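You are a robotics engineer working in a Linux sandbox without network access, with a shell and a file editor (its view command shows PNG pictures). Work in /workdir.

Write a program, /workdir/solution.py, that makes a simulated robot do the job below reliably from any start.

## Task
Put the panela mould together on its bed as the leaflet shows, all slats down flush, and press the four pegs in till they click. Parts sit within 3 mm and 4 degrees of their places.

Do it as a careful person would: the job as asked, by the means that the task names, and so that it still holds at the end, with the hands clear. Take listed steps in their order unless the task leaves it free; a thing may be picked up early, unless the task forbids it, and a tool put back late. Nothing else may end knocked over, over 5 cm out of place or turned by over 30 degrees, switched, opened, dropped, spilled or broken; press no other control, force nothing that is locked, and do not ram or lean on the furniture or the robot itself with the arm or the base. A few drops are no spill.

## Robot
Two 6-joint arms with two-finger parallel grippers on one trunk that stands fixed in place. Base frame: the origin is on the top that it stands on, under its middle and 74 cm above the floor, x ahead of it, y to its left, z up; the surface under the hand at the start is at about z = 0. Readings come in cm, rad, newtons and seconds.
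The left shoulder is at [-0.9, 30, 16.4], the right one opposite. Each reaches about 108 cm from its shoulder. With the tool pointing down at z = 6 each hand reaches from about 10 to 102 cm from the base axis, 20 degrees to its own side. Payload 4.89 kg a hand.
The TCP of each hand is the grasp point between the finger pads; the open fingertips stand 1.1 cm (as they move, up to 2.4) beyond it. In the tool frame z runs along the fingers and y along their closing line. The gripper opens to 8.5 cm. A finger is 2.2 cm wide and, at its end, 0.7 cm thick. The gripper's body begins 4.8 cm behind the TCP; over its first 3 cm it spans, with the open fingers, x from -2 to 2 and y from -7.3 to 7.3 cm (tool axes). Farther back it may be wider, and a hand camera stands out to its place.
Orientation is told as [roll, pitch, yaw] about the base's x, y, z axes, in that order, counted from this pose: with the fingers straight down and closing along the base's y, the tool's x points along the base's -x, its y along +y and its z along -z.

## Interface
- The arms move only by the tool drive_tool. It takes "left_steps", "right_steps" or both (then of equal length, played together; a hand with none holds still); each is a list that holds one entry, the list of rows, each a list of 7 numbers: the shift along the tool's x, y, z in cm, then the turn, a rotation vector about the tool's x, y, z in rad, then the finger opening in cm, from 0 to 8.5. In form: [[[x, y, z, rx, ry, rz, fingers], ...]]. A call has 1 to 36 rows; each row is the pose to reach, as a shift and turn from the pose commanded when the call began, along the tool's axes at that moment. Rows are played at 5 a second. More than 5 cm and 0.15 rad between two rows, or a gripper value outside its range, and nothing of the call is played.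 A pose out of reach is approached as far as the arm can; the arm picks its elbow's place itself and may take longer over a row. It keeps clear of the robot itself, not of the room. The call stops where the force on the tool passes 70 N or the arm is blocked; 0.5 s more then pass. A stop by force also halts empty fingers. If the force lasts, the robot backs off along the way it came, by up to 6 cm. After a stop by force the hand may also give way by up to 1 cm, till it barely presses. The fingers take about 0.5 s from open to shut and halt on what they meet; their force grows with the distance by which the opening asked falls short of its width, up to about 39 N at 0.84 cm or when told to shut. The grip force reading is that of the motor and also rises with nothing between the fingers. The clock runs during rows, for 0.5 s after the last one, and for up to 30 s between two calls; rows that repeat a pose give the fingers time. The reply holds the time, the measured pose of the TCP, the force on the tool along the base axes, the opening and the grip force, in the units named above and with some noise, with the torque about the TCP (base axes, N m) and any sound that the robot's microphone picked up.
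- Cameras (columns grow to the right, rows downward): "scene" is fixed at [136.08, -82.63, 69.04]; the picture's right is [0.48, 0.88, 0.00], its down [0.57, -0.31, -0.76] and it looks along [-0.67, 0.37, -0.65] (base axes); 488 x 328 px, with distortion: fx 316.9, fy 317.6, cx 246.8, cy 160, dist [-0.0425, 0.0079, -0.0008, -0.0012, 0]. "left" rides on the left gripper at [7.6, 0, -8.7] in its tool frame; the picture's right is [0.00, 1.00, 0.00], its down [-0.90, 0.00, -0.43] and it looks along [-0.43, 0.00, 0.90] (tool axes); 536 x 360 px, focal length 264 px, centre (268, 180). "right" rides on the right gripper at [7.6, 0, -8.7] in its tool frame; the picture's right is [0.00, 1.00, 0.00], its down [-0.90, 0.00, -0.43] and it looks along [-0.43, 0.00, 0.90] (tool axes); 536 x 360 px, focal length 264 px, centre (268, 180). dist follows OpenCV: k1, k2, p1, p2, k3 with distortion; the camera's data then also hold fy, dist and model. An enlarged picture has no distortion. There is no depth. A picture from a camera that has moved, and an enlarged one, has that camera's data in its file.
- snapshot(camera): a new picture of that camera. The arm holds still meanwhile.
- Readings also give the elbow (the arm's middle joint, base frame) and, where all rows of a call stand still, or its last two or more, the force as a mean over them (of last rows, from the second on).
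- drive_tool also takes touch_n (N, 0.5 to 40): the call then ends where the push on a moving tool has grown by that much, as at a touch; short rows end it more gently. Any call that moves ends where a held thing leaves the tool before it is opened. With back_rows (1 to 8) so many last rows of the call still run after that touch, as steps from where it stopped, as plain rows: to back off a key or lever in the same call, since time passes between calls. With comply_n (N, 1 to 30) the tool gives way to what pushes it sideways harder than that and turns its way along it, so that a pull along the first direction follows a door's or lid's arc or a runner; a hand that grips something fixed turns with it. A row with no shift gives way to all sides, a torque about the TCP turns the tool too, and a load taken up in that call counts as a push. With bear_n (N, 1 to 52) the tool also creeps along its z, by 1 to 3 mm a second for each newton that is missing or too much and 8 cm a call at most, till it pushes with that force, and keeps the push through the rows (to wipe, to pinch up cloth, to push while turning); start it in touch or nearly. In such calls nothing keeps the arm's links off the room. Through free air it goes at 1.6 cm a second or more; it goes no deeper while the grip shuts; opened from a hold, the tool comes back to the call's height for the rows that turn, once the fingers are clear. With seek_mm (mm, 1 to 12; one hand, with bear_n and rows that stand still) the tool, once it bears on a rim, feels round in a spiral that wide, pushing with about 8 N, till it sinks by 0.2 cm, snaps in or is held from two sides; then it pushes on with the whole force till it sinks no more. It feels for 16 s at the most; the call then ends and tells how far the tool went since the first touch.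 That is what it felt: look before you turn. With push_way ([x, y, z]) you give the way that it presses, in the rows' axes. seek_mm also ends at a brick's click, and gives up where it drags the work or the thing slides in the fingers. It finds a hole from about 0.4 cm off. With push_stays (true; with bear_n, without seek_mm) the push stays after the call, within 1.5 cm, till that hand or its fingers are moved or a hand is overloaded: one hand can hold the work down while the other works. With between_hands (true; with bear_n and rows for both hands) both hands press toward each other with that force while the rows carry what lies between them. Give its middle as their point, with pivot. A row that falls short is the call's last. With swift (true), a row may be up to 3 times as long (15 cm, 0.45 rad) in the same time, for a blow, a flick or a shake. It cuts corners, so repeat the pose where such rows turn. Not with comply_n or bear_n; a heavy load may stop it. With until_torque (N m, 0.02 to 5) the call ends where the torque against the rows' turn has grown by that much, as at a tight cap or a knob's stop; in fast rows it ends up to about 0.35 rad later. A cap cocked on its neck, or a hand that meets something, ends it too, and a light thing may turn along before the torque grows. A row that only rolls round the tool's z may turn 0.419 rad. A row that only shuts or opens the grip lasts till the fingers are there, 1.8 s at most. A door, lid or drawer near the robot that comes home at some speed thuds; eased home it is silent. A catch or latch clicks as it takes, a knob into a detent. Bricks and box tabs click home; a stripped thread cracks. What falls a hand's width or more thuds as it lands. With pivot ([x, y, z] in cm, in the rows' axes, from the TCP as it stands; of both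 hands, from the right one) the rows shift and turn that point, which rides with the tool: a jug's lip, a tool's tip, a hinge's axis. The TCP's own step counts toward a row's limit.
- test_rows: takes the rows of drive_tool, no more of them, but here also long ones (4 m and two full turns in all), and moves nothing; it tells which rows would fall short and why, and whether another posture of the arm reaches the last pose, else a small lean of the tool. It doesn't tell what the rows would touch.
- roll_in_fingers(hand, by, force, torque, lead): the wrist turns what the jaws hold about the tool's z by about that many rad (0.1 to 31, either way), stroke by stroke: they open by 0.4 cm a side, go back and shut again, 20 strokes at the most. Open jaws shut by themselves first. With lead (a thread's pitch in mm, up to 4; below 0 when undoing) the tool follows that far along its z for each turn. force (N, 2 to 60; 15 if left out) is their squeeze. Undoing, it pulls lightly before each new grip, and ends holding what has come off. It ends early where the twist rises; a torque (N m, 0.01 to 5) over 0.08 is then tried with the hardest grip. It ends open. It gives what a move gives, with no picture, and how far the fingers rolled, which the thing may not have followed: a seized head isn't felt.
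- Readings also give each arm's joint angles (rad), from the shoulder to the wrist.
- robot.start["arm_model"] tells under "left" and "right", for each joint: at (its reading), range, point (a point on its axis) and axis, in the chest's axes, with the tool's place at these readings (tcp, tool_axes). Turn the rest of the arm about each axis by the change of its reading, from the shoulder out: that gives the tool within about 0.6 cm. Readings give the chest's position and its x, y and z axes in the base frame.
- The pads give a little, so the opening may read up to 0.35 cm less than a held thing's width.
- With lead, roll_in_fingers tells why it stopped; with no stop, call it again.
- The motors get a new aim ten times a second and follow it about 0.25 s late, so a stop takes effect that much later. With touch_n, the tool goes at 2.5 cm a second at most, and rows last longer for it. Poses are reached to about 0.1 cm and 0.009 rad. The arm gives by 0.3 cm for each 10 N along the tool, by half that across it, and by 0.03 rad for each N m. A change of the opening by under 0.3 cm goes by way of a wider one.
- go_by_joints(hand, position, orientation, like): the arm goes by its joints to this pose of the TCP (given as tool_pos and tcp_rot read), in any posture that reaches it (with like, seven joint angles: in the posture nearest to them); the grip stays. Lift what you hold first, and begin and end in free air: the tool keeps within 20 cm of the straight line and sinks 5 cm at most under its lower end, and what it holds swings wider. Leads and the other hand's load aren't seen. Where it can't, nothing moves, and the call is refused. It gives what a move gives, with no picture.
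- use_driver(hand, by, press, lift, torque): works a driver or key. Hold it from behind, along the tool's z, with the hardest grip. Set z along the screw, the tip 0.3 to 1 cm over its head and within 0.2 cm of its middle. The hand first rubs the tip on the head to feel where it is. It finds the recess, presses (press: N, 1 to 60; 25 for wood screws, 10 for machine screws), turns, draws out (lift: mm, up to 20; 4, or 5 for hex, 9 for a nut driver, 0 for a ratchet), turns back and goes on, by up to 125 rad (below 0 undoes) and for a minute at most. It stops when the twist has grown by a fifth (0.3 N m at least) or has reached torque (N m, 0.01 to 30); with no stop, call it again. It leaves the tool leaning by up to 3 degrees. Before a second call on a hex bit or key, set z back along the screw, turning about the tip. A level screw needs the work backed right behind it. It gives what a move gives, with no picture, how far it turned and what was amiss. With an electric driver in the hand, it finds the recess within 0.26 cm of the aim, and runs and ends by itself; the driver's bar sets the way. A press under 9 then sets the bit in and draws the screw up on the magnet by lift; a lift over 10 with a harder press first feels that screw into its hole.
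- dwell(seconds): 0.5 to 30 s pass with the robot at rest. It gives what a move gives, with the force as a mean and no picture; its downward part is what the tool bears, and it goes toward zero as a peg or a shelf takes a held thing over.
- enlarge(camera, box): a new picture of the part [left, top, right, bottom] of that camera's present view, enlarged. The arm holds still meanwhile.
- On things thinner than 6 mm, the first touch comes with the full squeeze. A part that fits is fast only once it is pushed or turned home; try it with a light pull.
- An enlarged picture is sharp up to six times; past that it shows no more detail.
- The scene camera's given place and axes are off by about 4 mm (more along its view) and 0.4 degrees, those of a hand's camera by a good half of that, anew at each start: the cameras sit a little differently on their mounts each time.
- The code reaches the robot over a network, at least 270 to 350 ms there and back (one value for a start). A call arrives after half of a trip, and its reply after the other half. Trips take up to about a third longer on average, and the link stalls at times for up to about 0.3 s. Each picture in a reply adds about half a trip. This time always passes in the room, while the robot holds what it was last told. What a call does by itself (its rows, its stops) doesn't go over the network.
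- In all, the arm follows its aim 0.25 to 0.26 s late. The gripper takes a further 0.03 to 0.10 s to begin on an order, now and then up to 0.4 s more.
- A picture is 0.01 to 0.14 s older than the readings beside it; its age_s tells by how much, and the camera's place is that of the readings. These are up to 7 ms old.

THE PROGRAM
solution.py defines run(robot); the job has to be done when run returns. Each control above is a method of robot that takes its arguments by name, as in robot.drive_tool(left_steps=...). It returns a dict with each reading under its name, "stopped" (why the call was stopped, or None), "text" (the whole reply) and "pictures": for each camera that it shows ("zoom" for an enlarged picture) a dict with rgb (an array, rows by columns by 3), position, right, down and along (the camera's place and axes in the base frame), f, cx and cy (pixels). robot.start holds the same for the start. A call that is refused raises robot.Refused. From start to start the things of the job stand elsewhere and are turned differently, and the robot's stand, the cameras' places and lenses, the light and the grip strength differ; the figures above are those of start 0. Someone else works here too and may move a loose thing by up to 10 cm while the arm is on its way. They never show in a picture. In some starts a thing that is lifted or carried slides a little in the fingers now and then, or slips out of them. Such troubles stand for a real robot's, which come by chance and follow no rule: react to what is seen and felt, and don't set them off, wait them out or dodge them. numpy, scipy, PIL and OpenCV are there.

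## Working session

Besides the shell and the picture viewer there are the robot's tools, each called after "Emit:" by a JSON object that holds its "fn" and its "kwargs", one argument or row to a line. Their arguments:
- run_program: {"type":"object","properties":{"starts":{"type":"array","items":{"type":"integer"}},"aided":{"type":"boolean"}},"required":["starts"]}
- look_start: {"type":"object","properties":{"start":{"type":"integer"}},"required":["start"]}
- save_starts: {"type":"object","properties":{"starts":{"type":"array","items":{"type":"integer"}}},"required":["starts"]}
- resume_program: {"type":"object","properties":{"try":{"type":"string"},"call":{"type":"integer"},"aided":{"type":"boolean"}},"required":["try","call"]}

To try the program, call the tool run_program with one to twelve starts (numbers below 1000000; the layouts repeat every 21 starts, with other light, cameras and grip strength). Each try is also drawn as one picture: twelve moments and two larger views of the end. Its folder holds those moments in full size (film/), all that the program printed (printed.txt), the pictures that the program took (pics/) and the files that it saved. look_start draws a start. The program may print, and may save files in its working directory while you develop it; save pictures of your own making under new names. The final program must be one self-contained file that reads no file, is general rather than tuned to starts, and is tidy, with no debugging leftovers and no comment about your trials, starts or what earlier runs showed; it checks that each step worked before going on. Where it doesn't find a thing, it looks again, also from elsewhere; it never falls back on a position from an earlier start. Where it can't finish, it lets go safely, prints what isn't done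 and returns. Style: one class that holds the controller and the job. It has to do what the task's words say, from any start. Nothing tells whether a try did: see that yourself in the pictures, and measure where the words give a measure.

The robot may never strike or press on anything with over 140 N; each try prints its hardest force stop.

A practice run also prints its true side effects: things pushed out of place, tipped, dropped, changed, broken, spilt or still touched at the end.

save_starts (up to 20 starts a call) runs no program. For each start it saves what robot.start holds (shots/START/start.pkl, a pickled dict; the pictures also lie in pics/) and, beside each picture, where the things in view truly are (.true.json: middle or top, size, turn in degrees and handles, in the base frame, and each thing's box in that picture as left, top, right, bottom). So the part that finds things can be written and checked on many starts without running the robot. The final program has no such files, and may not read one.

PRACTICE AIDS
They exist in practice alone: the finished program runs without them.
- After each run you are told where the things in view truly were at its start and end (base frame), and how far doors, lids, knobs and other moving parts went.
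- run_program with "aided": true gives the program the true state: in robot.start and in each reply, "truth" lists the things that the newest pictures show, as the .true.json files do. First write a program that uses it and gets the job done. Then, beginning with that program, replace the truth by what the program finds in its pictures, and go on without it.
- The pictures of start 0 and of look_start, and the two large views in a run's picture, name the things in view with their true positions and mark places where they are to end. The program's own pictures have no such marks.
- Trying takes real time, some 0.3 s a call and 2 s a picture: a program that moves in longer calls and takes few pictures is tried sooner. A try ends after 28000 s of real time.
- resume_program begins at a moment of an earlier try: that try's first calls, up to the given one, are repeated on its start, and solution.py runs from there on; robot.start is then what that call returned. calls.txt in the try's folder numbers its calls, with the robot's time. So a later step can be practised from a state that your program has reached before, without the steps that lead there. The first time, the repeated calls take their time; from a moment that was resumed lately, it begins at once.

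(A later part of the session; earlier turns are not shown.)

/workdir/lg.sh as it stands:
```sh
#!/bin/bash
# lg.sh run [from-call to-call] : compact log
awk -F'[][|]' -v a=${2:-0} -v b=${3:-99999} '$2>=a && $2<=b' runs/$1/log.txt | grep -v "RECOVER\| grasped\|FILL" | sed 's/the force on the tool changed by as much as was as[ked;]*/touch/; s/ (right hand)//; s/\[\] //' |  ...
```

```bash
cd /workdir && cat src/c_see.py | head -270
```

```text
# ---------------------------------------------------------------- pictures

GAMMA = 2.2
CHANNELS = np.array([(1 / 3, 1 / 3, 1 / 3), (0.9, -1.3, 0), (0, 1.2, -1.8)])  # edges of brightness and of hue
# Tints (brightness, red over green, green over blue, all as logarithms) counted from the bench's.
TINTS = {
    "pale": [(0.05, -0.02, -0.02), (-0.3, 0.04, 0.06), (-0.75, 0.11, 0.19)],
    "red": [(-0.24, 0.16, -0.22), (-0.48, 0.26, -0.14), (-0.9, 0.34, -0.04), (-1.45, 0.5, 0.09)],
    "grey": [(-0.12, -0.08, -0.19), (-0.4, 0.0, -0.15), (-0.7, 0.0, -0.17), (-0.95, 0.05, -0.15),
             (-0.45, -0.06, -0.26)],
    "white": [(0.16, -0.2, -0.3)],
    "black": [(-0.7, -0.16, -0.31), (-1.15, -0.07, -0.24), (-1.4, 0.03, -0.08), (-1.5, 0.09, 0.08)],
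}
TINT_SPREAD = np.array([0.3, 0.05, 0.06], np.float32)
BEARINGS = 8  # directions that edges are sorted into


def new_camera():
    """mount corrects the pose that a camera gives; tints is a sample of what it has seen."""
    return Record(mount=np.eye(4), tints=np.empty((0, 3), np.float32))


def make_view(picture, camera, opening=None):
    """Prepare a picture for measuring. With opening, the camera's own fingers are masked."""
    rgb, f = picture["rgb"], picture["f"]
    centre = np.array([picture["cx"], picture["cy"]]) - 0.5
    if np.any(picture.get("dist", 0)):
        lens = np.array([[f, 0, centre[0]], [0, picture.get("fy", f), centre[1]], [0, 0, 1]])
        plain = np.array([[f, 0, centre[0]], [0, f, centre[1]], [0, 0, 1]])
        rgb = cv2.undistort(rgb, lens, np.array(picture["dist"], float), None, plain)
    axes = Rotation.from_matrix(np.array([picture["right"], picture["down"], picture["along"]]).T).as_matrix()
    given = pose(picture["position"], axes)
    view = Record(camera=camera, given=given, pose=given @ camera.mount, f=f, centre=centre, rgb=rgb,
                  size=np.array(rgb.shape[1::-1]), clear=np.ones(rgb.shape[:2], np.uint8),
                  blocked=NOTHING, colours=None, edges=None,
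                  per_cm=f * max(-axes[2, 2], 0.4) / max(given[2, 3] - 4, 8))
    light = cv2.GaussianBlur((rgb.astype(np.float32) / 128) ** GAMMA * 128, (0, 0), 0.7)
    light = cv2.transform(light, CHANNELS)
    dx, dy = (cv2.Scharr(light, cv2.CV_32F, *order) / 32 for order in ((1, 0), (0, 1)))
    view.slopes = np.dstack([dot(dx, dx), dot(dx, dy), dot(dy, dy), GAMMA * (cv2.blur(light[..., 0], (7, 7)) + 3.5)])
    if opening is not None:
        for frame, half in zip(*moved(given @ inverse(CAMERA), fingers(opening))):
            corners = project(view, carry(frame, CORNERS * (half + 0.12)))
            cv2.fillConvexPoly(view.clear, cv2.convexHull(np.clip(corners, -9e3, 9e3).astype(np.int32)), 0)
    if len(camera.tints) < 30000:
        camera.tints = np.concatenate([camera.tints, tints_of(rgb)[::8, ::8].reshape(-1, 3)])
    return view


def tints_of(rgb):
    red, green, blue = cv2.split(np.log(cv2.GaussianBlur(rgb.astype(np.float32), (0, 0), 0.8) + 4))
    return np.dstack([(red + green + blue) / 3, red - green, green - blue])


def colour_map(view, colour):
    """How likely each pixel is to be of that colour. The bench is the yellowest thing about."""
    if view.colours is None:
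        yellow = view.camera.tints @ (1, 0, 3)
        bench = np.median(view.camera.tints[yellow > np.percentile(yellow, 84)], axis=0)
        tints = (tints_of(view.rgb) - bench) / TINT_SPREAD
        likeness = {name: np.exp(-np.min([cv2.transform((tints - np.float32(tint) / TINT_SPREAD) ** 2, np.ones((1, 3)))
                                          for tint in some], axis=0) / 3) for name, some in TINTS.items()}
        total = sum(likeness.values()) + 0.01
        view.colours = {name: like / total for name, like in likeness.items()}
    return view.colours[colour]


def edge_clearness(slopes, a, b, faint):
    """From 0 to 1, how plain an edge there is across the direction (a, b); and its slope."""
    xx, xy, yy, level = np.moveaxis(slopes, -1, 0)
    energy = np.maximum(a * a * xx + 2 * a * b * xy + b * b * yy, 0)
    contrast = np.maximum(energy - 3 * (xx + yy - energy), 0) / np.maximum(level, 7) ** 2
    return contrast / (contrast + faint ** 2), np.sqrt(energy)


def edge_maps(view):
    """For each direction, how near each pixel is to an edge that runs that way."""
    if view.edges is None:
        angles = np.arange(BEARINGS, dtype=np.float32) * np.float32(np.pi / BEARINGS)
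        maps = [edge_clearness(view.slopes, -np.sin(angle), np.cos(angle), 0.05)[0] for angle in angles]
        reach = max(1, round(0.13 * view.per_cm))
        view.edges = np.array([cv2.GaussianBlur(cv2.dilate(one, np.ones((2 * reach + 1,) * 2)), (0, 0), reach)
                               for one in maps])
    return view.edges


def project(view, points):
    local = (points - view.pose[:3, 3]) @ view.pose[:3, :3]
    return view.f * local[..., :2] / np.maximum(local[..., 2:], 1e-3) + view.centre


def bearings_of(view, points, directions):
    """Which of the edge maps goes with each of the edges through these points."""
    way = project(view, points + 0.1 * directions) - project(view, points)
    return np.rint(np.arctan2(way[:, 1], way[:, 0]) * BEARINGS / np.pi).astype(int) % BEARINGS


def rays(view, pixels):
    local = np.concatenate([(pixels - view.centre) / view.f, np.ones_like(pixels[..., :1])], axis=-1)
    return local @ view.pose[:3, :3].T


def at_height(view, pixels, heights):
    """Where the pixels' rays are at these heights."""
    ways, eye = rays(view, pixels), view.pose[:3, 3]
    return eye + ways * ((heights - eye[2]) / np.minimum(ways[..., 2], -1e-3))[..., None]


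def in_sight(view, pixels):
    """Which pixels the view shows, and their rows and columns."""
    inside = ((pixels > 3) & (pixels < view.size - 4)).all(axis=-1)
    columns, rows = np.moveaxis(np.rint(pixels * inside[..., None]).astype(int), -1, 0)
    return inside & (view.clear[rows, columns] > 0), rows, columns


def facing(kind, outline, eyes):
    """Which samples of an outline are turned toward each of the eyes (in the thing's frame)."""
    first, second = (eyes @ outline[:, i].T - dot(outline[:, 0], outline[:, i]) for i in (2, 3))
    if kind == "peg":
        return (first > 0) != (second > 0)
    return np.maximum(first, second) > 0.05 * norm(eyes)[:, None]


def turned_to(patches, eyes):
    """Which patches are turned toward each of the eyes; one with no normal always is."""
    return unit(eyes) @ patches[:, 1].T >= 0.25 * norm(patches[:, 1])


def in_view(view, points, others):
    """Which points the view shows, past the robot's hands and the other things."""
    seen = in_sight(view, project(view, points))[0]
    seen[seen] = ~hidden(joined([others, view.blocked]), points[seen], view.pose[:3, 3], 0.02)
    return seen


def seen_edges(view, kind, place, others):
    """The samples of a thing's outline that the view should show: places and directions."""
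    eye, outline = carry(inverse(place), view.pose[:3, 3]), SHAPES[kind].outline
    outline = outline[facing(kind, outline, eye[None])[0]]
    outline = outline[norm(np.cross(outline[:, 1], unit(eye - outline[:, 0]))) > 0.3]
    outline = outline[in_view(view, carry(place, outline[:, 0]), others)]
    return outline[~hidden(SHAPES[kind].solid, outline[:, 0], eye, 0.11 if kind == "peg" else 0.16), :2]


def match_edges(view, place, samples, reach):
    """Search up to reach across each sample for the picture's edge. Returns the samples' places,
    the pixels they move per cm, the offsets found in pixels, a weight for each and the reach in pixels."""
    points = carry(place, samples[:, 0])
    reach = float(np.clip(round(reach * view.f / norm(points - view.pose[:3, 3]).mean()), 1.5, 20))
    pixels = project(view, points)
    along = unit(project(view, points + 0.02 * samples[:, 1] @ place[:3, :3].T) - pixels)
    across = along[:, ::-1] * (1, -1)
    steps = np.arange(-reach - 1, reach + 1.1, 0.5)
    grid = (pixels[:, None] + steps[:, None] * across[:, None]).astype(np.float32)
    slopes = cv2.remap(view.slopes, grid, None, cv2.INTER_CUBIC)
    clearness, slope = edge_clearness(slopes, across[:, :1], across[:, 1:], 0.025)
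    clearness = clearness[:, 1:-1] * (slope[:, 1:-1] >= slope[:, :-2]) * (slope[:, 1:-1] > slope[:, 2:])
    best = (clearness * np.exp(-0.7 * (steps[1:-1] / reach) ** 2)).argmax(axis=1)
    row = np.arange(len(best))
    before, top, after = (slope[row, best + k] for k in range(3))
    offset = steps[best + 1] + np.clip(0.25 * (after - before) / np.maximum(2 * top - before - after, 1e-6), -0.3, 0.3)
    local = (points - view.pose[:3, 3]) @ view.pose[:3, :3]
    inward = -dot(across, local[:, :2])[:, None] / local[:, 2:]
    gain = view.f / local[:, 2:] * np.hstack([across, inward]) @ view.pose[:3, :3].T
    return points, gain, offset, clearness[row, best] / (1 + (offset / (0.45 * reach)) ** 2) ** 2, reach


# ---------------------------------------------------------------- fitting shapes to pictures

FLAT = np.array([3, 3, 1e-3, 1e-4, 1e-4, 0.3])  # how far a fit may move what stands on the bench
FIXED = FLAT * 1e-4
LOOSE = np.array([1.5, 1.5, 1.5, 0.25, 0.25, 0.25])


def nudged(place, change):
    return pose(place[:3, 3] + change[:3], turn(change[3:]) @ place[:3, :3])


def change_between(first, second):
    return np.concatenate([second[:3, 3] - first[:3, 3], turn_of(second @ inverse(first))])


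def floor_under(points, solid):
    """The height of the bench, or of a board of the solid, under each point."""
    boards = is_flat(solid)
    return BOARD_TOP * (distance((solid[0][boards], solid[1][boards]), points * (1, 1, 0) + Z * BOARD_TOP / 2) < -0.2)


def fit(kind, place, views, others, reaches=(0.8, 0.5, 0.25, 0.1), spread=None):
    """Move a thing's pose till its outline lies on the edges in the views.

    spread (6 numbers, or their covariance) tells how far it is likely to be from where it starts."""
    spread = (FLAT if kind in FIXTURES else LOOSE) if spread is None else spread
    prior = np.diag(spread ** -2.0) if spread.ndim == 1 else np.linalg.inv(spread)
    first = place
    for reach in reaches:
        samples = [(view, seen_edges(view, kind, place, others)) for view in views]
        for _ in range(2):
            normal, pull = prior.copy(), -prior @ change_between(first, place)
            for view, seen in samples:
                if len(seen) > 3:
                    points, gain, offset, weight, span = match_edges(view, place, seen, reach)
                    rows = np.hstack([gain, np.cross(points - place[:3, 3], gain)])
                    normal += rows.T @ (rows * weight[:, None]) / span ** 2
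                    pull += rows.T @ (offset * weight) / span ** 2
            points = carry(place, SHAPES[kind].outline[:, 0])
            sunk = floor_under(points, others) - points[:, 2] - 0.05
            if kind in PARTS and sunk.max() > 0:
                row, weight = np.concatenate([Z, np.cross(points[sunk.argmax()] - place[:3, 3], Z)]), 100 / reach ** 2
                normal, pull = normal + np.outer(row, row) * weight, pull + row * sunk.max() * weight
            place = nudged(place, np.linalg.solve(normal, pull))
    return place


def lengthwise(kind, samples):
    return np.abs(samples[:, 1, 2 if kind == "peg" else 0]) > 0.9


def agreement(kind, place, views, others):
    """How well the views bear out a thing at this pose, from 0 to 1.
    Its long edges, its other edges and its colour all have to be there."""
    patches = SHAPES[kind].patches
    sums, counts = np.zeros((2, 2 + len(patches)))
    for view in views:
        seen = seen_edges(view, kind, place, others)
        if len(seen) > 3:
            weights, along = match_edges(view, place, seen, 0.35 if kind in PARTS else 0.6)[3], lengthwise(kind, seen)
            values = [weights[along], weights[~along]]
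            for colour, some in patches.items():
                points = carry(place, some[turned_to(some, carry(inverse(place), view.pose[:3, 3])[None])[0], 0])
                _, rows, columns = in_sight(view, project(view, points[in_view(view, points, others)]))
                values.append(colour_map(view, colour)[rows, columns])
            sums, counts = sums + [some.sum() for some in values], counts + [len(some) for some in values]
    return np.sqrt(((sums + 0.5) / (counts + 1)).prod())


def remount(camera, views, change):
    camera.mount = nudged(camera.mount, change)
    for view in views:
        view.pose = view.given @ view.camera.mount


def aim_roughly(camera, things, views):
    """Turn a camera on its mount to where the outlines of the things meet the most edges."""
    turns = combinations(*[spaced(-0.026, 0.026, 0.001)] * 2)
    scores = np.zeros(len(turns))
    for thing, view in product(things, views):
        seen = seen_edges(view, thing.kind, thing.pose, solid_of(t for t in things if t is not thing))[:150]
        points = carry(thing.pose, seen[:, 0])
        bearings = bearings_of(view, points, seen[:, 1] @ thing.pose[:3, :3].T)
        inside, rows, columns = in_sight(view, project(view, points) + view.f * turns[:, None, ::-1] * (-1, 1))
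        scores += (edge_maps(view)[bearings, rows, columns] * inside).sum(axis=1)
    remount(camera, views, np.array([0, 0, 0, *turns[scores.argmax()], 0]))


def calibrate(camera, things, views, spread, reaches):
    """Fit how a camera sits on its mount, along with the poses of things that several views show."""
    count = 6 * len(things)
    prior = np.concatenate([spread] * len(things) + [[0.3, 0.3, 0.6], [0.007] * 3]) ** -2.0
    for reach in np.repeat(reaches, 2):
        normal, pull = np.diag(prior), np.zeros(count + 6)
        pull[count:] = -prior[count:] * change_between(np.eye(4), camera.mount)
        for (i, thing), view in product(enumerate(things), views):
            seen = seen_edges(view, thing.kind, thing.pose, solid_of(t for t in things if t is not thing))
            if len(seen) > 3:
                points, gain, offset, weight, span = match_edges(view, thing.pose, seen, reach)
                rows = np.zeros((len(seen), count + 6))
                rows[:, 6 * i:6 * i + 6] = np.hstack([gain, np.cross(points - thing.pose[:3, 3], gain)])
```

```bash
cd /workdir && cat src/c_see.py | tail -n +271; cat rp.py | tail -n +16; cat dev.py
```

```text
                rows[:, count:count + 3] = -gain @ view.given[:3, :3]
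                rows[:, count + 3:] = -np.cross(points - view.pose[:3, 3], gain) @ view.given[:3, :3]
                normal += rows.T @ (rows * weight[:, None]) / span ** 2
                pull += rows.T @ (offset * weight) / span ** 2
        change = np.linalg.solve(normal, pull)
        for i, thing in enumerate(things):
            thing.pose = nudged(thing.pose, change[6 * i:6 * i + 6])
        remount(camera, views, change[count:])


def shown(kind, place, view, others):
    """The share of a thing that is in a view."""
    return in_view(view, carry(place, SHAPES[kind].outline[:150, 0]), others).mean()


def shown_twice(kind, place, views, others, share):
    """Whether two views show that share of a thing, so that its distance is known."""
    return sum(shown(kind, place, view, others) > share for view in views) > 1


def best_fit(kind, starts, views, others, spread=None):
    """The best of the fits from several poses; the first is slightly preferred."""
    places = [fit(kind, start, views, others, spread=spread) for start in starts]
    scores = np.array([agreement(kind, place, views, others) for place in places])
    best = np.argmax(scores + 0.02 * (np.arange(len(scores)) == 0))
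    return places[best], scores[best]


def fit_in_fingers(kind, tool, grip, views, others):
    """The pose of a held part, which may have slid and turned between the pads, and its agreement."""
    pads = tool @ pose((0, 0, 1.2))
    expected, far = tool @ inverse(grip), 1.5 if kind == "peg" else 6
    slides = combinations(spaced(-far, far, 0.3), spaced(-1.5, 1.5, 0.3), spaced(-0.5, 0.5, 0.035))
    poses = pads @ stacked(slides[:, :1] * X + slides[:, 1:2] * Z, turns_about(Y, slides[:, 2]))
    poses = poses @ inverse(pads) @ expected
    scores = rough_agreement(kind, poses, views, NOTHING, 12, 30) / (1 + norm(slides / (4, 2, 0.6)) ** 2)
    starts = [expected]
    for _ in range(4):
        starts.append(poses[scores.argmax()])
        scores[norm((slides - slides[scores.argmax()]) / (0.7, 0.7, 0.08)) < 1] = 0
    axes, lever = pads[:3, :3], expected[:3, 3] - pads[:3, 3]
    effect = np.block([[axes, np.cross(axes.T, lever).T], [np.zeros((3, 3)), axes]])
    across = 0.03 if kind == "peg" else 0.008
    spread = np.array([0.6, 0.06, 0.5, across, 0.1, across])
    return best_fit(kind, starts, views, others, effect * spread ** 2 @ effect.T)


# ---------------------------------------------------------------- finding things

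FAINT, PLAIN, SURE = 0.28, 0.4, 0.5  # the agreement with which a thing counts as likely, seen and beyond doubt


def on_bench(points):
    return (np.abs(norm(points[:, :2] - SHOULDER[:2]) - 68) < 47) & (points[:, 0] > 12)


def straight_edges(view, colour):
    """The ends of the straight edges that have this colour on one side, each once from either end."""
    grey = np.sqrt(view.rgb.mean(axis=2) * 255).astype(np.uint8)
    found = cv2.createLineSegmentDetector().detect(grey)[0]
    ends = np.zeros((0, 2, 2)) if found is None else found.reshape(-1, 2, 2).astype(float)
    seen, rows, columns = in_sight(view, ends.mean(axis=1))
    beside = cv2.dilate(colour_map(view, colour), np.ones((7, 7)))[rows, columns] > 0.5
    ends = ends[seen & beside & (norm(ends[:, 0] - ends[:, 1]) > 15)]
    return np.concatenate([ends, ends[:, ::-1]])


def guess_by_edges(kind, view, anyhow):
    """Poses that put a corner of the thing at the end of a straight edge. With anyhow, a slat
    may also lean or lie on top of others."""
    form = SHAPES[kind]
    ends = straight_edges(view, next(iter(form.patches)))
    if kind in FIXTURES:
        rests = [(np.eye(3), 0.0)]
    else:
        supports = (0, 1, 2.2, 3.2, 4.4, 5.5, 6.7) if anyhow else (0, BOARD_TOP)
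        rolls = [turn(angle * DEG * X) for angle in range(0, 181, 45 if anyhow else 90)]
        slopes = [turn(angle * DEG * Y) for angle in ((-18, -9, 0, 9, 18) if anyhow else (0,))]
        turns = [slope @ roll for slope, roll in product(slopes, rolls)]
        rests = [(axes, support + form.half @ np.abs(axes[2])) for axes, support in product(turns, supports)]
    for (axes, height), corner, end in product(rests, form.corners, (1, -1)):
        near, far = axes @ (corner * (end, 1, 1)), axes @ (end * form.half[0], *corner[1:])
        if kind in PARTS and height + max(near[2], far[2]) > 12:
            continue
        start = at_height(view, ends[:, 0], height + near[2])
        share = norm(at_height(view, ends[:, 1], height + near[2]) - start) / norm(far - near)
        onward = at_height(view, ends[:, 1], height + near[2] + np.minimum(share, 1) * (far - near)[2]) - start
        yaws = np.arctan2(onward[:, 1], onward[:, 0]) - heading(far - near)
        yield stacked(start, turns_about(Z, yaws))[share < 1.2] @ pose(-near, axes)


def guess_by_blobs(views, others):
    """Poses that put a peg's head where the views show a black spot."""
    blacks, heads = [], []
    for view in views:
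        black = cv2.GaussianBlur(colour_map(view, "black") * view.clear, (0, 0), 0.45 * view.per_cm)
        blacks.append(black - 0.7 * cv2.morphologyEx(black, cv2.MORPH_OPEN, np.ones((int(3 * view.per_cm),) * 2)))
    for view, black in zip(views, blacks):
        pixels = np.argwhere((black >= 0.9 * cv2.dilate(black, np.ones((9, 9))))[::4, ::4] & (black[::4, ::4] > 0.4))
        spots = at_height(view, 4.0 * pixels[:, None, ::-1], spaced(1, 10, 0.5)).reshape(-1, 3)
        heads.append(spots[on_bench(spots)])
    heads = np.concatenate(heads)
    heads = heads[np.unique(np.floor(heads / 0.5) @ (1, 1e3, 1e6), return_index=True)[1]]
    heads = heads[distance(others, heads) > 0.6]
    votes = np.zeros(len(heads))
    for view, black in zip(views, blacks):
        _, rows, columns = in_sight(view, project(view, heads))
        votes += in_view(view, heads, others) * (black[rows, columns] - 0.35)
    heads = heads[np.argsort(-votes)][:np.sum(votes > 0)]
    turns = np.array([turn(bearing * Z) @ turn(slant * Y) for slant in np.arange(0, 121, 10) * DEG
                      for bearing in spaced(0, 2 * np.pi, 0.16 / max(np.sin(slant), 0.01))[1:]])
    for _ in range(300):
        if len(heads):
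            fitting = turns[heads[0, 2] - PEG_TIP * turns[:, 2, 2] > -0.4]
            yield stacked(np.tile(heads[0], (len(fitting), 1)), fitting)
            heads = heads[norm(heads - heads[0]) > 0.8]


def rough_agreement(kind, poses, views, others, patches, edges):
    """Like agreement, for many poses at once, from only so many samples of colour and of each sort of edge."""
    form, along = SHAPES[kind], lengthwise(kind, SHAPES[kind].outline)
    edges *= 8 if kind == "peg" else 1  # few of a peg's samples are on its silhouette at a time
    sets = [(colour, some[:patches]) for colour, some in form.patches.items()]
    sets += [(None, form.outline[which][:edges]) for which in (along, ~along) if edges]
    sums, counts = np.zeros((2, len(sets), len(poses)))
    for view in views:
        near = np.flatnonzero((np.abs(project(view, poses[:, :3, 3]) - view.centre) < 0.75 * view.size).all(axis=1))
        near = near[~hidden(others, poses[near, :3, 3], view.pose[:3, 3], 0.3)]
        axes, places = poses[near, :3, :3], poses[near, :3, 3]
        eyes = np.einsum("ni,nij->nj", view.pose[:3, 3] - places, axes)
        for row, (colour, samples) in enumerate(sets):
            i, j = np.nonzero(turned_to(samples, eyes) if colour else facing(kind, samples, eyes))
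            points = places[i] + np.einsum("nij,nj->ni", axes[i], samples[j, 0])
            seen, rows, columns = in_sight(view, project(view, points))
            if colour:
                values = colour_map(view, colour)[rows, columns]
            else:
                bearings = bearings_of(view, points, np.einsum("nij,nj->ni", axes[i], samples[j, 1]))
                values = edge_maps(view)[bearings, rows, columns]
            sums[row] += np.bincount(near[i], values * seen, len(poses))
            counts[row] += np.bincount(near[i], seen, len(poses))
    return ((sums + 0.2) / (counts + 0.2 * patches + 1)).prod(axis=0)


def overlaps(kind, place, solid, by):
    return distance(solid, carry(place, SHAPES[kind].skin)).min() < -by


def middle_of(kind, poses):
    return poses[..., :3, 3] + poses[..., :3, :3] @ SHAPES[kind].middle


def level_axis(kind, place):
    """A part's long axis as it is seen from above."""
    return place[:3, 2 if kind == "peg" else 0] * (1, 1, 0)


def supported(kind, place, solid):
    """Whether a part has something to rest on at both sides of its middle."""
    points = carry(place, SHAPES[kind].skin)
    points = points[(distance(solid, points) < 0.45) | (points[:, 2] < BOARD_TOP + 0.45)]
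    along = (points - middle_of(kind, place)) @ level_axis(kind, place)
    return along.min(initial=9) < 0.8 and along.max(initial=-9) > -0.8


def best_of(kind, poses, views, others, patches, edges, keep):
    """The poses that agree best, the best first, with no more than some dozens in one spot."""
    scores = [rough_agreement(kind, batch, views, others, patches, edges)
              for batch in np.array_split(poses, len(poses) // 4000 + 1)]
    poses = poses[np.argsort(-np.concatenate(scores))]
    spots = np.floor(middle_of(kind, poses)[:, :2] / 2) @ (1, 1000)
    order = np.argsort(spots, kind="stable")
    rank = np.empty(len(poses), int)
    rank[order] = np.arange(len(poses)) - np.searchsorted(spots[order], spots[order])
    return poses[rank < max(keep // 40, 25)][:keep]


def likely_poses(kind, views, others, anyhow):
    """Guesses at a thing's pose where nothing else is known to be, the best first."""
    guesses = [np.empty((0, 4, 4))]
    if kind == "peg":
        poses = np.concatenate(guesses + list(guess_by_blobs(views, others)))
        guesses.append(best_of(kind, poses, views, NOTHING, 10, 0, 12000))
    else:
        for view in views:
            poses = np.concatenate(list(guess_by_edges(kind, view, anyhow)))
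            poses = best_of(kind, poses[on_bench(poses[:, :3, 3])], [view], NOTHING, 14, 0, len(poses) // 3)
            guesses.append(best_of(kind, poses, [view], NOTHING, 14, 16, len(poses) // 3))
    poses = best_of(kind, np.concatenate(guesses), views, NOTHING, 20, 20, 3000)
    return best_of(kind, poses[distance(others, middle_of(kind, poses)) > -0.2], views, others, 40, 80, 1000)


def find(kind, count, views, known, anyhow=False):
    """Up to count things of a kind that the views show, besides the known ones."""
    poses, found = likely_poses(kind, views, solid_of(known), anyhow), []
    for _ in range(count + 4):
        if not len(poses) or sum(thing.score > SURE for thing in found) >= count:
            break
        others, middles = solid_of(known + found), middle_of(kind, poses)
        near = norm(middles - middles[0]) < (2.5 if kind == "peg" else 5)
        rivals, fits = poses[near], []
        while len(rivals) and len(fits) < 6:
            place = fit(kind, rivals[0], views, others)
            free = distance(others, middle_of(kind, place)[None])[0] > -0.2 and not overlaps(kind, place, others, 0.35)
            score = free * agreement(kind, place, views, others)
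            if kind in PARTS and not (supported(kind, place, others) and shown_twice(kind, place, views, others, 0.3)):
                score *= 0.65
            fits.append(Record(kind=kind, pose=place, score=score))
            rivals = rivals[~alike(kind, rivals, rivals[0]) & ~alike(kind, rivals, place)]
        best = max(fits, key=lambda thing: thing.score)
        if best.score > (PLAIN if kind in PARTS else 0.3):
            found.append(best)
            poses = poses[distance(solid_of([best]), middles) > 1]
        else:
            poses = poses[~near]
    return sorted(found, key=lambda thing: -thing.score)[:count]


def alike(kind, poses, place):
    return (poses[:, :3, 2] @ place[:3, 2] > 0.96) & (norm(middle_of(kind, poses) - middle_of(kind, place)) < 0.8)
def views(run,d,D=None):
    D=D or dumps(run); T=[x['tints'] for x in D[1:] if x['tints']][-1]; cams={}
    for n in T: cams[n]=new_camera(); cams[n].tints=np.tile(T[n],(8,1))
    V=[]
    for v in d['views']:
        w=make_view(load(picfile(run,v['n'],v['name'])),cams[v['name']],v['opening']); w.pose=v['pose']; w.blocked=v['blocked']; w.name=v['name']; V.append(w)
    return V
def P(T): return '(%.2f %.2f %.2f|h%.1f t%.1f)' % (*T[:3, 3], heading(T[:3, 0]) / DEG, np.arccos(np.clip(T[2, 2], -1, 1)) / DEG)
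def show(run,ks,out,k=1,nc=4):
    D=dumps(run);L=[]
    for i in ks:
        T=things_of(D[i]); L+=[draw(v,T,k) for v in views(run,D[i],D)]
    save(out,grid(L,nc))
if __name__=='__main__': show(sys.argv[1],map(int,sys.argv[2:]),'v/a.png')
import json,glob,os,time,sys
for _f in sorted(glob.glob('/workdir/src/[a-e]_*.py')): exec(compile(open(_f).read(),_f,'exec'))
np.set_printoptions(precision=3,suppress=True,linewidth=160)
from pv import load,save,ortho
def pic(v): return dict(position=v.pose[:3,3],right=v.pose[:3,0],down=v.pose[:3,1],along=v.pose[:3,2],f=v.f,cx=v.centre[0]+.5,cy=v.centre[1]+.5,rgb=v.rgb)
def views_of(d,pat='*[te].png',opening=8.5,cam=None):
    cam=cam or new_camera()
    return [make_view(load(f),cam,opening=opening) for f in sorted(glob.glob(f'{d}/pics/{pat}')) if not os.path.basename(f).startswith('000')]
NAMES={'panela mould bed':'bed','long slat board':'rack','cross slat board':'board','mould leaflet':'leaflet','locking peg':'peg'}
def truth(s): 
    T=json.load(open(f'/workdir/data/{s}/truth.json'))
    for t in T: t['kind']=NAMES.get(t['name'],t['name'])
    return [t for t in T if 'yaw' in t]
def fixture(t):
    c=np.array(t['centre'])*(1,1,0); y=t['yaw']*DEG
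    if t['kind']=='bed': return pose(c,turn(y*Z))
    if t['kind']=='leaflet': return pose(c,turn(y*Z))@pose((0,-9.65,0))
    return pose(c,turn((y-np.pi/2)*Z))
def draw(v,things,k=2,col=(0,255,0)):
    I=cv2.resize(v.rgb,None,fx=k,fy=k,interpolation=cv2.INTER_CUBIC)
    c,_=cv2.findContours(cv2.resize(v.clear,None,fx=k,fy=k),0,1); cv2.drawContours(I,c,-1,(0,0,255))
    for t in things:
        s=seen_edges(v,t.kind,t.pose,solid_of(o for o in things if o is not t))
        for p in project(v,carry(t.pose,s[:,0])):
            cv2.circle(I,tuple(np.rint(((p+.5)*k-.5)*16).astype(int)),12,getattr(t,'col',col),-1,cv2.LINE_AA,4)
    return I
def grid(L,nc):
    h=max(i.shape[0] for i in L);w=max(i.shape[1] for i in L);W=np.zeros((h*((len(L)+nc-1)//nc),w*nc,3),np.uint8)
    for k,i in enumerate(L): W[(k//nc)*h:(k//nc)*h+i.shape[0],(k%nc)*w:(k%nc)*w+i.shape[1]]=i
    return W
def reachable(hand,tools): return within_range(arm_at(hand,tools)[0])
```

```bash
cd /workdir && ./lg.sh 022_start1016 0 42 330; ./lg.sh 022_start1016 385 547 230
```

```text
[31|66|20]  take_in #1 12  end (39.71 -12.76 2.84|h-135.1 t0.2)0.78 end (57.22 -20.54 2.87|h-140.8 t0.2)0.74 cros(43.93 -17.03 2.84|h45.1 t0.5)0.72 cros(36.09 -4.79 1.82|h-136.8 t0.3)0.68 [0, 2, 2, 0]
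[31|66|49]  take_in #2 12  long(103.58 -72.12 1.78|h-132.8 t0.8)0.67 long(84.75 -73.10 2.76|h-135.7 t0.5)0.61 long(89.19 -60.25 2.77|h43.9 t0.5)0.57 peg(85.71 -39.95 6.04|h-8.6 t0.4)0.73 peg(92.98 -41.58 6.05|h2.8 t0.5)0.66 peg(89.28 -46.48 2.23|h50.0 t70.1)0.58 peg(79.84 -69.18 6.13|h-52.3 t34.0)0.49 [3, 2, 2, 4]
[41|102|71] survey leaf(47.90 -55.98 -0.00|h135.4 t0.0)0.46 bed(64.42 -43.43 -0.00|h-43.0 t0.0)0.65 rack(90.33 -63.38 -0.00|h45.0 t0.0)0.71 boar(45.69 -18.76 0.00|h44.9 t0.0)0.59 ('left', array([ 0.28,  0.16,  0.32,  0.11,  0.09, -0.1 ])) ('right', array([-0.03,  0.18, -0.23,  0.31, -0.09,  0.23])) ('scene', array([-0.37,  0.04,
    self.slide(hand, raised(self.tool(hand), max(25 - self.tool(hand)[2, 3], 0)))
[388|1342|237]  look_into #33 peg False lrs score 0.69 misfit 2.48 [0.04 0.04 2.47] [-0.47  1.53  3.25]
[388|1342|237]  PRESS (78.67 -44.27 10.17|h-43.0 t0.0)
[393|1362|238]    stop stopped in row 5: the force on the tool changed by as muc (78.64 -44.38 13.43|h179.9 t179.7) [-0.7, -0.5, -0.9] 0.0
[394|1365|238]      ['heard: snap'] (78.65 -44.30 11.08|h179.8 t179.8) [-5.6, 1.5, 20.7] 0.0
[395|1368|238] SEARCH
[422|1467|252]  take_in #34 10  peg(71.80 -61.16 1.21|h-127.1 t82.8)0.62 [0, 0, 0, 1]
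[431|1528|260]  take_in #35 4  peg(71.75 -61.17 1.11|h-138.7 t82.8)0.77 [0, 0, 0, 1]
[431|1528|285]   DRAG (71.75 -61.17 1.11|h-138.7 t82.8) (np.float64(10.761718990715732), '(73.57 -59.01 4.03|h147.9 t180.0)', array([-3.72, -5.93,  0.  ]))
[437|1577|286]    stop stopped in row 5: the force on the tool changed by as muc (72.78 -60.28 4.32|h148.2 t179.7) [-0.1, 0.5, 2.5] 0.01
[448|1608|292]  take_in #36 4  peg(71.58 -61.12 1.06|h-172.4 t83.2)0.72 [0, 0, 0, 1]
[448|1608|295]   !! pick the fingers can't get at the peg 
[457|1649|301]  take_in #37 4  peg(71.57 -61.13 1.07|h-170.1 t83.0)0.70 [0, 0, 0, 1]
[457|1649|331]   DRAG (71.57 -61.13 1.07|h-170.1 t83.0) (np.float64(11.087500333425634), '(73.42 -58.99 3.99|h147.2 t180.0)', array([-3.79, -5.89,  0.  ]))
[463|1700|332]    stop stopped in row 8: the force on the tool changed by as muc (71.72 -61.69 3.80|h147.1 t179.8) [0.4, -0.8, 0.4] 0.01
[474|1732|335]  take_in #38 4  peg(70.42 -62.98 1.06|h-114.5 t83.2)0.72 [0, 0, 0, 1]
[474|1732|339]   !! pick the fingers can't get at the peg 
[483|1771|347]  take_in #39 4  peg(70.40 -62.94 1.06|h-170.6 t83.3)0.75 [0, 0, 0, 1]
[483|1771|387]   DRAG (70.40 -62.94 1.06|h-170.6 t83.3) (np.float64(10.447227932590552), '(72.26 -60.81 3.98|h147.0 t180.0)', array([-2.18, -3.35,  0.  ]))
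[501|1857|396]  take_in #40 4  peg(68.99 -65.13 1.08|h-103.2 t83.3)0.75 [0, 0, 0, 1]
[504|1873|397]  grasp right (68.80 -65.42 3.22|h57.0 t173.3) w2.0 o3.2 cost8.5 grip (-2.09 0.00 0.60|h180.0 t90.0)
[508|1887|397] SET_DOWN
[511|1904|399]  let_go right (45.64 -18.78 2.27|h-0.7 t83.0)
[522|1938|404]  take_in #41 4  peg(45.67 -18.75 2.07|h-55.4 t83.2)0.69 [0, 0, 0, 1]
[525|1948|404]  grasp right (46.05 -18.75 3.89|h-179.1 t156.8) w2.0 o3.2 cost2.7 grip (-1.77 0.00 0.59|h180.0 t120.0)
[536|1967|407]   in hand #42 ['l', 'r', 's'] score 0.65 slid [0.04 0.05 0.1 ] [-0.74  0.33  0.29]
[539|1986|407]  let_go right (62.52 -29.31 10.24|h-12.9 t0.4)
[544|1991|407]  look_into #43 peg False lrs score 0.72 misfit 2.59 [-0.01 -0.01  2.59] [-0.2   0.21 -3.15]
[544|1991|407]  PRESS (62.57 -29.27 10.29|h-43.0 t0.0)
[547|2002|407] EXC Traceback (most recent call last):
[547|2002|407] END
```

```bash
cd /workdir && ./lg.sh 022_start1017 41 200 200; echo; ./lg.sh 022_start1017 470 530 200
```

```text
[41|73|76] survey leaf(49.86 -51.97 -0.00|h135.0 t0.0)0.61 bed(62.95 -38.83 0.00|h135.0 t0.0)0.69 rack(86.72 -59.74 -0.00|h45.1 t0.0)0.74 boar(42.03 -15.13 -0.00|h45.0 t0.0)0.62 ('left', array([-0.09,
[49|197|98]  take_in #3 4  long(87.86 -69.95 2.76|h-134.9 t0.2)0.69 long(99.40 -70.05 1.01|h54.7 t99.1)0.47 [3, 2, 2, 4]
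[52|234|99]  grasp right (87.86 -69.94 4.56|h-134.9 t179.8) w1.2 o3.2 cost0.1 grip (0.00 0.00 1.80|h180.0 t180.0)
[56|248|99]   !! pick the long slat slipped out of the right hand 
[56|248|99] LOOK_FOR_LOST
[64|269|100]   !! MOVED #4 bed (62.95 -38.83 0.00|h135.0 t0.0) (62.82 -38.69 0.00|h135.0 t0.0)
[64|269|162]  take_in #5 4 anyhow long(85.57 -58.60 2.75|h-135.0 t0.1)0.65 long(99.35 -70.01 0.97|h54.8 t101.2)0.52 long(87.78 -69.91 2.74|h-134.7 t0.1)0.66 peg(85.25 -32.64 5.97|h-7.8 t0.8)0.55 peg(7
[72|322|169]  take_in #6 4  long(85.60 -58.64 2.79|h-135.0 t0.4)0.68 peg(72.64 -52.85 1.06|h-109.7 t83.0)0.61 [3, 2, 2, 4]
[76|338|170]  grasp right (85.59 -58.64 4.59|h45.0 t179.6) w1.2 o3.2 cost0.1 grip (0.00 0.00 1.80|h180.0 t180.0)
[87|357|174]   in hand #7 ['l', 'r', 's'] score 0.74 slid [-0.03  0.04 -0.02] [ 0.61 -0.17  0.03]
[90|381|174]    stop stopped in row 3: the force on the tool changed by as muc (58.39 -43.16 7.18|h134.8 t178.9) [0.5, -1.2, 0.3] 1.22
[90|381|174]  let_go right (58.54 -43.19 5.39|h-45.3 t0.6)
[95|386|176]  look_into #8 long True lrs score 0.72 misfit 0.24 [-0.24 -0.    0.02] [0.57 0.01 0.01]
[104|429|183]  take_in #9 4  long(99.40 -70.06 0.98|h54.8 t98.9)0.52 long(87.80 -69.91 2.76|h-134.7 t0.0)0.72 [2, 2, 2, 4]
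[107|437|184]  grasp right (87.80 -69.91 4.56|h-134.7 t180.0) w1.2 o3.2 cost0.1 grip (0.00 0.00 1.80|h180.0 t180.0)
[111|451|184]   !! pick the long slat slipped out of the right hand 
[111|451|184] LOOK_FOR_LOST
[119|472|240]  take_in #10 4 anyhow long(99.35 -70.01 0.98|h54.8 t101.0)0.51 long(87.73 -69.89 2.76|h45.9 t0.2)0.64 peg(85.27 -32.66 5.97|h-15.8 t1.0)0.57 peg(72.62 -52.84 1.09|h-82.7 t83.1)0.47 [2, 2
[127|527|261]  take_in #11 4  long(87.75 -69.90 2.80|h45.8 t0.1)0.70 long(99.41 -70.04 1.00|h54.8 t99.5)0.47 [2, 2, 2, 4]
[131|568|262]  grasp right (87.75 -69.90 4.60|h45.8 t179.9) w1.2 o3.2 cost0.1 grip (0.00 0.00 1.80|h180.0 t180.0)
[143|590|266]   in hand #12 ['l', 'r', 's'] score 0.72 slid [-0.04  0.01  0.02] [ 0.44 -0.08  0.33]
[146|614|266]    stop stopped in row 3: the force on the tool changed by as muc (62.80 -38.81 7.23|h134.9 t179.3) [0.4, -0.6, 0.8] 1.19
[146|614|266]  let_go right (62.90 -38.80 5.38|h-45.1 t0.2)
[151|619|268]  look_into #13 long True lrs score 0.74 misfit 0.22 [-0.22 -0.02  0.02] [ 0.45  0.01 -0.01]
[159|656|280]  take_in #14 4  long(99.39 -70.04 1.00|h54.7 t98.8)0.53 [1, 2, 2, 4]
[163|688|284]  grasp right (107.44 -59.78 3.41|h143.5 t141.8) w1.8 o2.5 cost17.8 grip (-13.09 -2.23 0.56|h90.0 t50.0)
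[167|702|284] REGRIP
[172|716|286]   in hand #15 ['l', 'r', 's'] score 0.77 slid [-0.1  -0.08 -0.06] [-0.6  10.4  -0.06]
[176|728|288]   in hand #16 ['l', 'r', 's'] score 0.71 slid [0.02 0.04 0.24] [-0.21  0.21  0.35]
[176|728|288]  grasp left (51.60 -5.40 15.66|h135.0 t89.2) w1.2 o4.2 cost14.4 grip (13.40 0.00 0.00|h180.0 t90.0)
[179|744|288]  let_go right (42.07 -14.82 15.84|h44.9 t100.8)
[185|753|291]   in hand #17 ['l', 'r', 's'] score 0.70 slid [-0.16  0.01 -0.05] [ 0.01 -0.37 -0.18]
[189|776|294]   in hand #18 ['l', 'r', 's'] score 0.72 slid [-0.01  0.05 -0.01] [-0.05  0.04 -0.29]
[190|787|294]  grasp right (42.08 -14.99 17.81|h-135.1 t179.8) w1.2 o3.7 cost0.1 grip (0.00 0.00 1.80|h180.0 t180.0)
[193|795|294]  let_go left (42.07 -14.99 16.02|h44.9 t0.3)

[470|1688|426]    stop stopped in row 5: the force on the tool changed by as muc (77.20 -40.15 13.51|h-179.9 t179.7) [-0.3, -0.3, 0.4] 0.01
[471|1691|426]      ['heard: snap'] (77.23 -40.09 11.08|h-179.8 t179.6) [-6.2, 0.5, 23.2] 0.01
[481|1729|435]  take_in #45 4  peg(72.68 -52.87 1.07|h-91.1 t83.3)0.70 [0, 0, 0, 1]
[481|1729|463]   DRAG (72.68 -52.87 1.07|h-91.1 t83.3) (np.float64(18.958071513906862), '(71.45 -55.51 3.99|h139.1 t180.0)', array([4.59, 5.29, 0.  ]))
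[498|1814|467]  take_in #46 4  peg(76.64 -48.56 1.06|h-78.2 t83.6)0.61 [0, 0, 0, 1]
[501|1825|471]  grasp right (78.80 -47.02 2.22|h-47.5 t173.6) w7.1 o7.8 cost16.0 grip (-0.60 -1.44 -2.44|h180.0 t90.0)
[505|1839|471] SET_DOWN
[507|1849|472]  let_go right (42.00 -15.21 2.72|h-179.9 t82.9)
[517|1877|477]  take_in #47 4  peg(41.86 -15.00 2.06|h177.1 t89.8)0.50 [0, 0, 0, 1]
[520|1885|478]  grasp right (41.83 -15.59 3.83|h87.1 t150.2) w2.0 o3.2 cost4.0 grip (-1.77 0.00 0.59|h180.0 t120.0)
```

```bash
cd /workdir && python rp.py 022_start1016 35 36 38 && sed -n 431,440p runs/022_start1016/calls.txt
```

```text
431 1530.3 s enlarge
432 1561.7 s drive_tool
433 1564.3 s drive_tool
434 1569.4 s drive_tool
435 1572.1 s drive_tool
436 1574.4 s drive_tool
437 1577.1 s drive_tool
438 1579.1 s drive_tool
439 1581.4 s drive_tool
440 1584.3 s drive_tool
```

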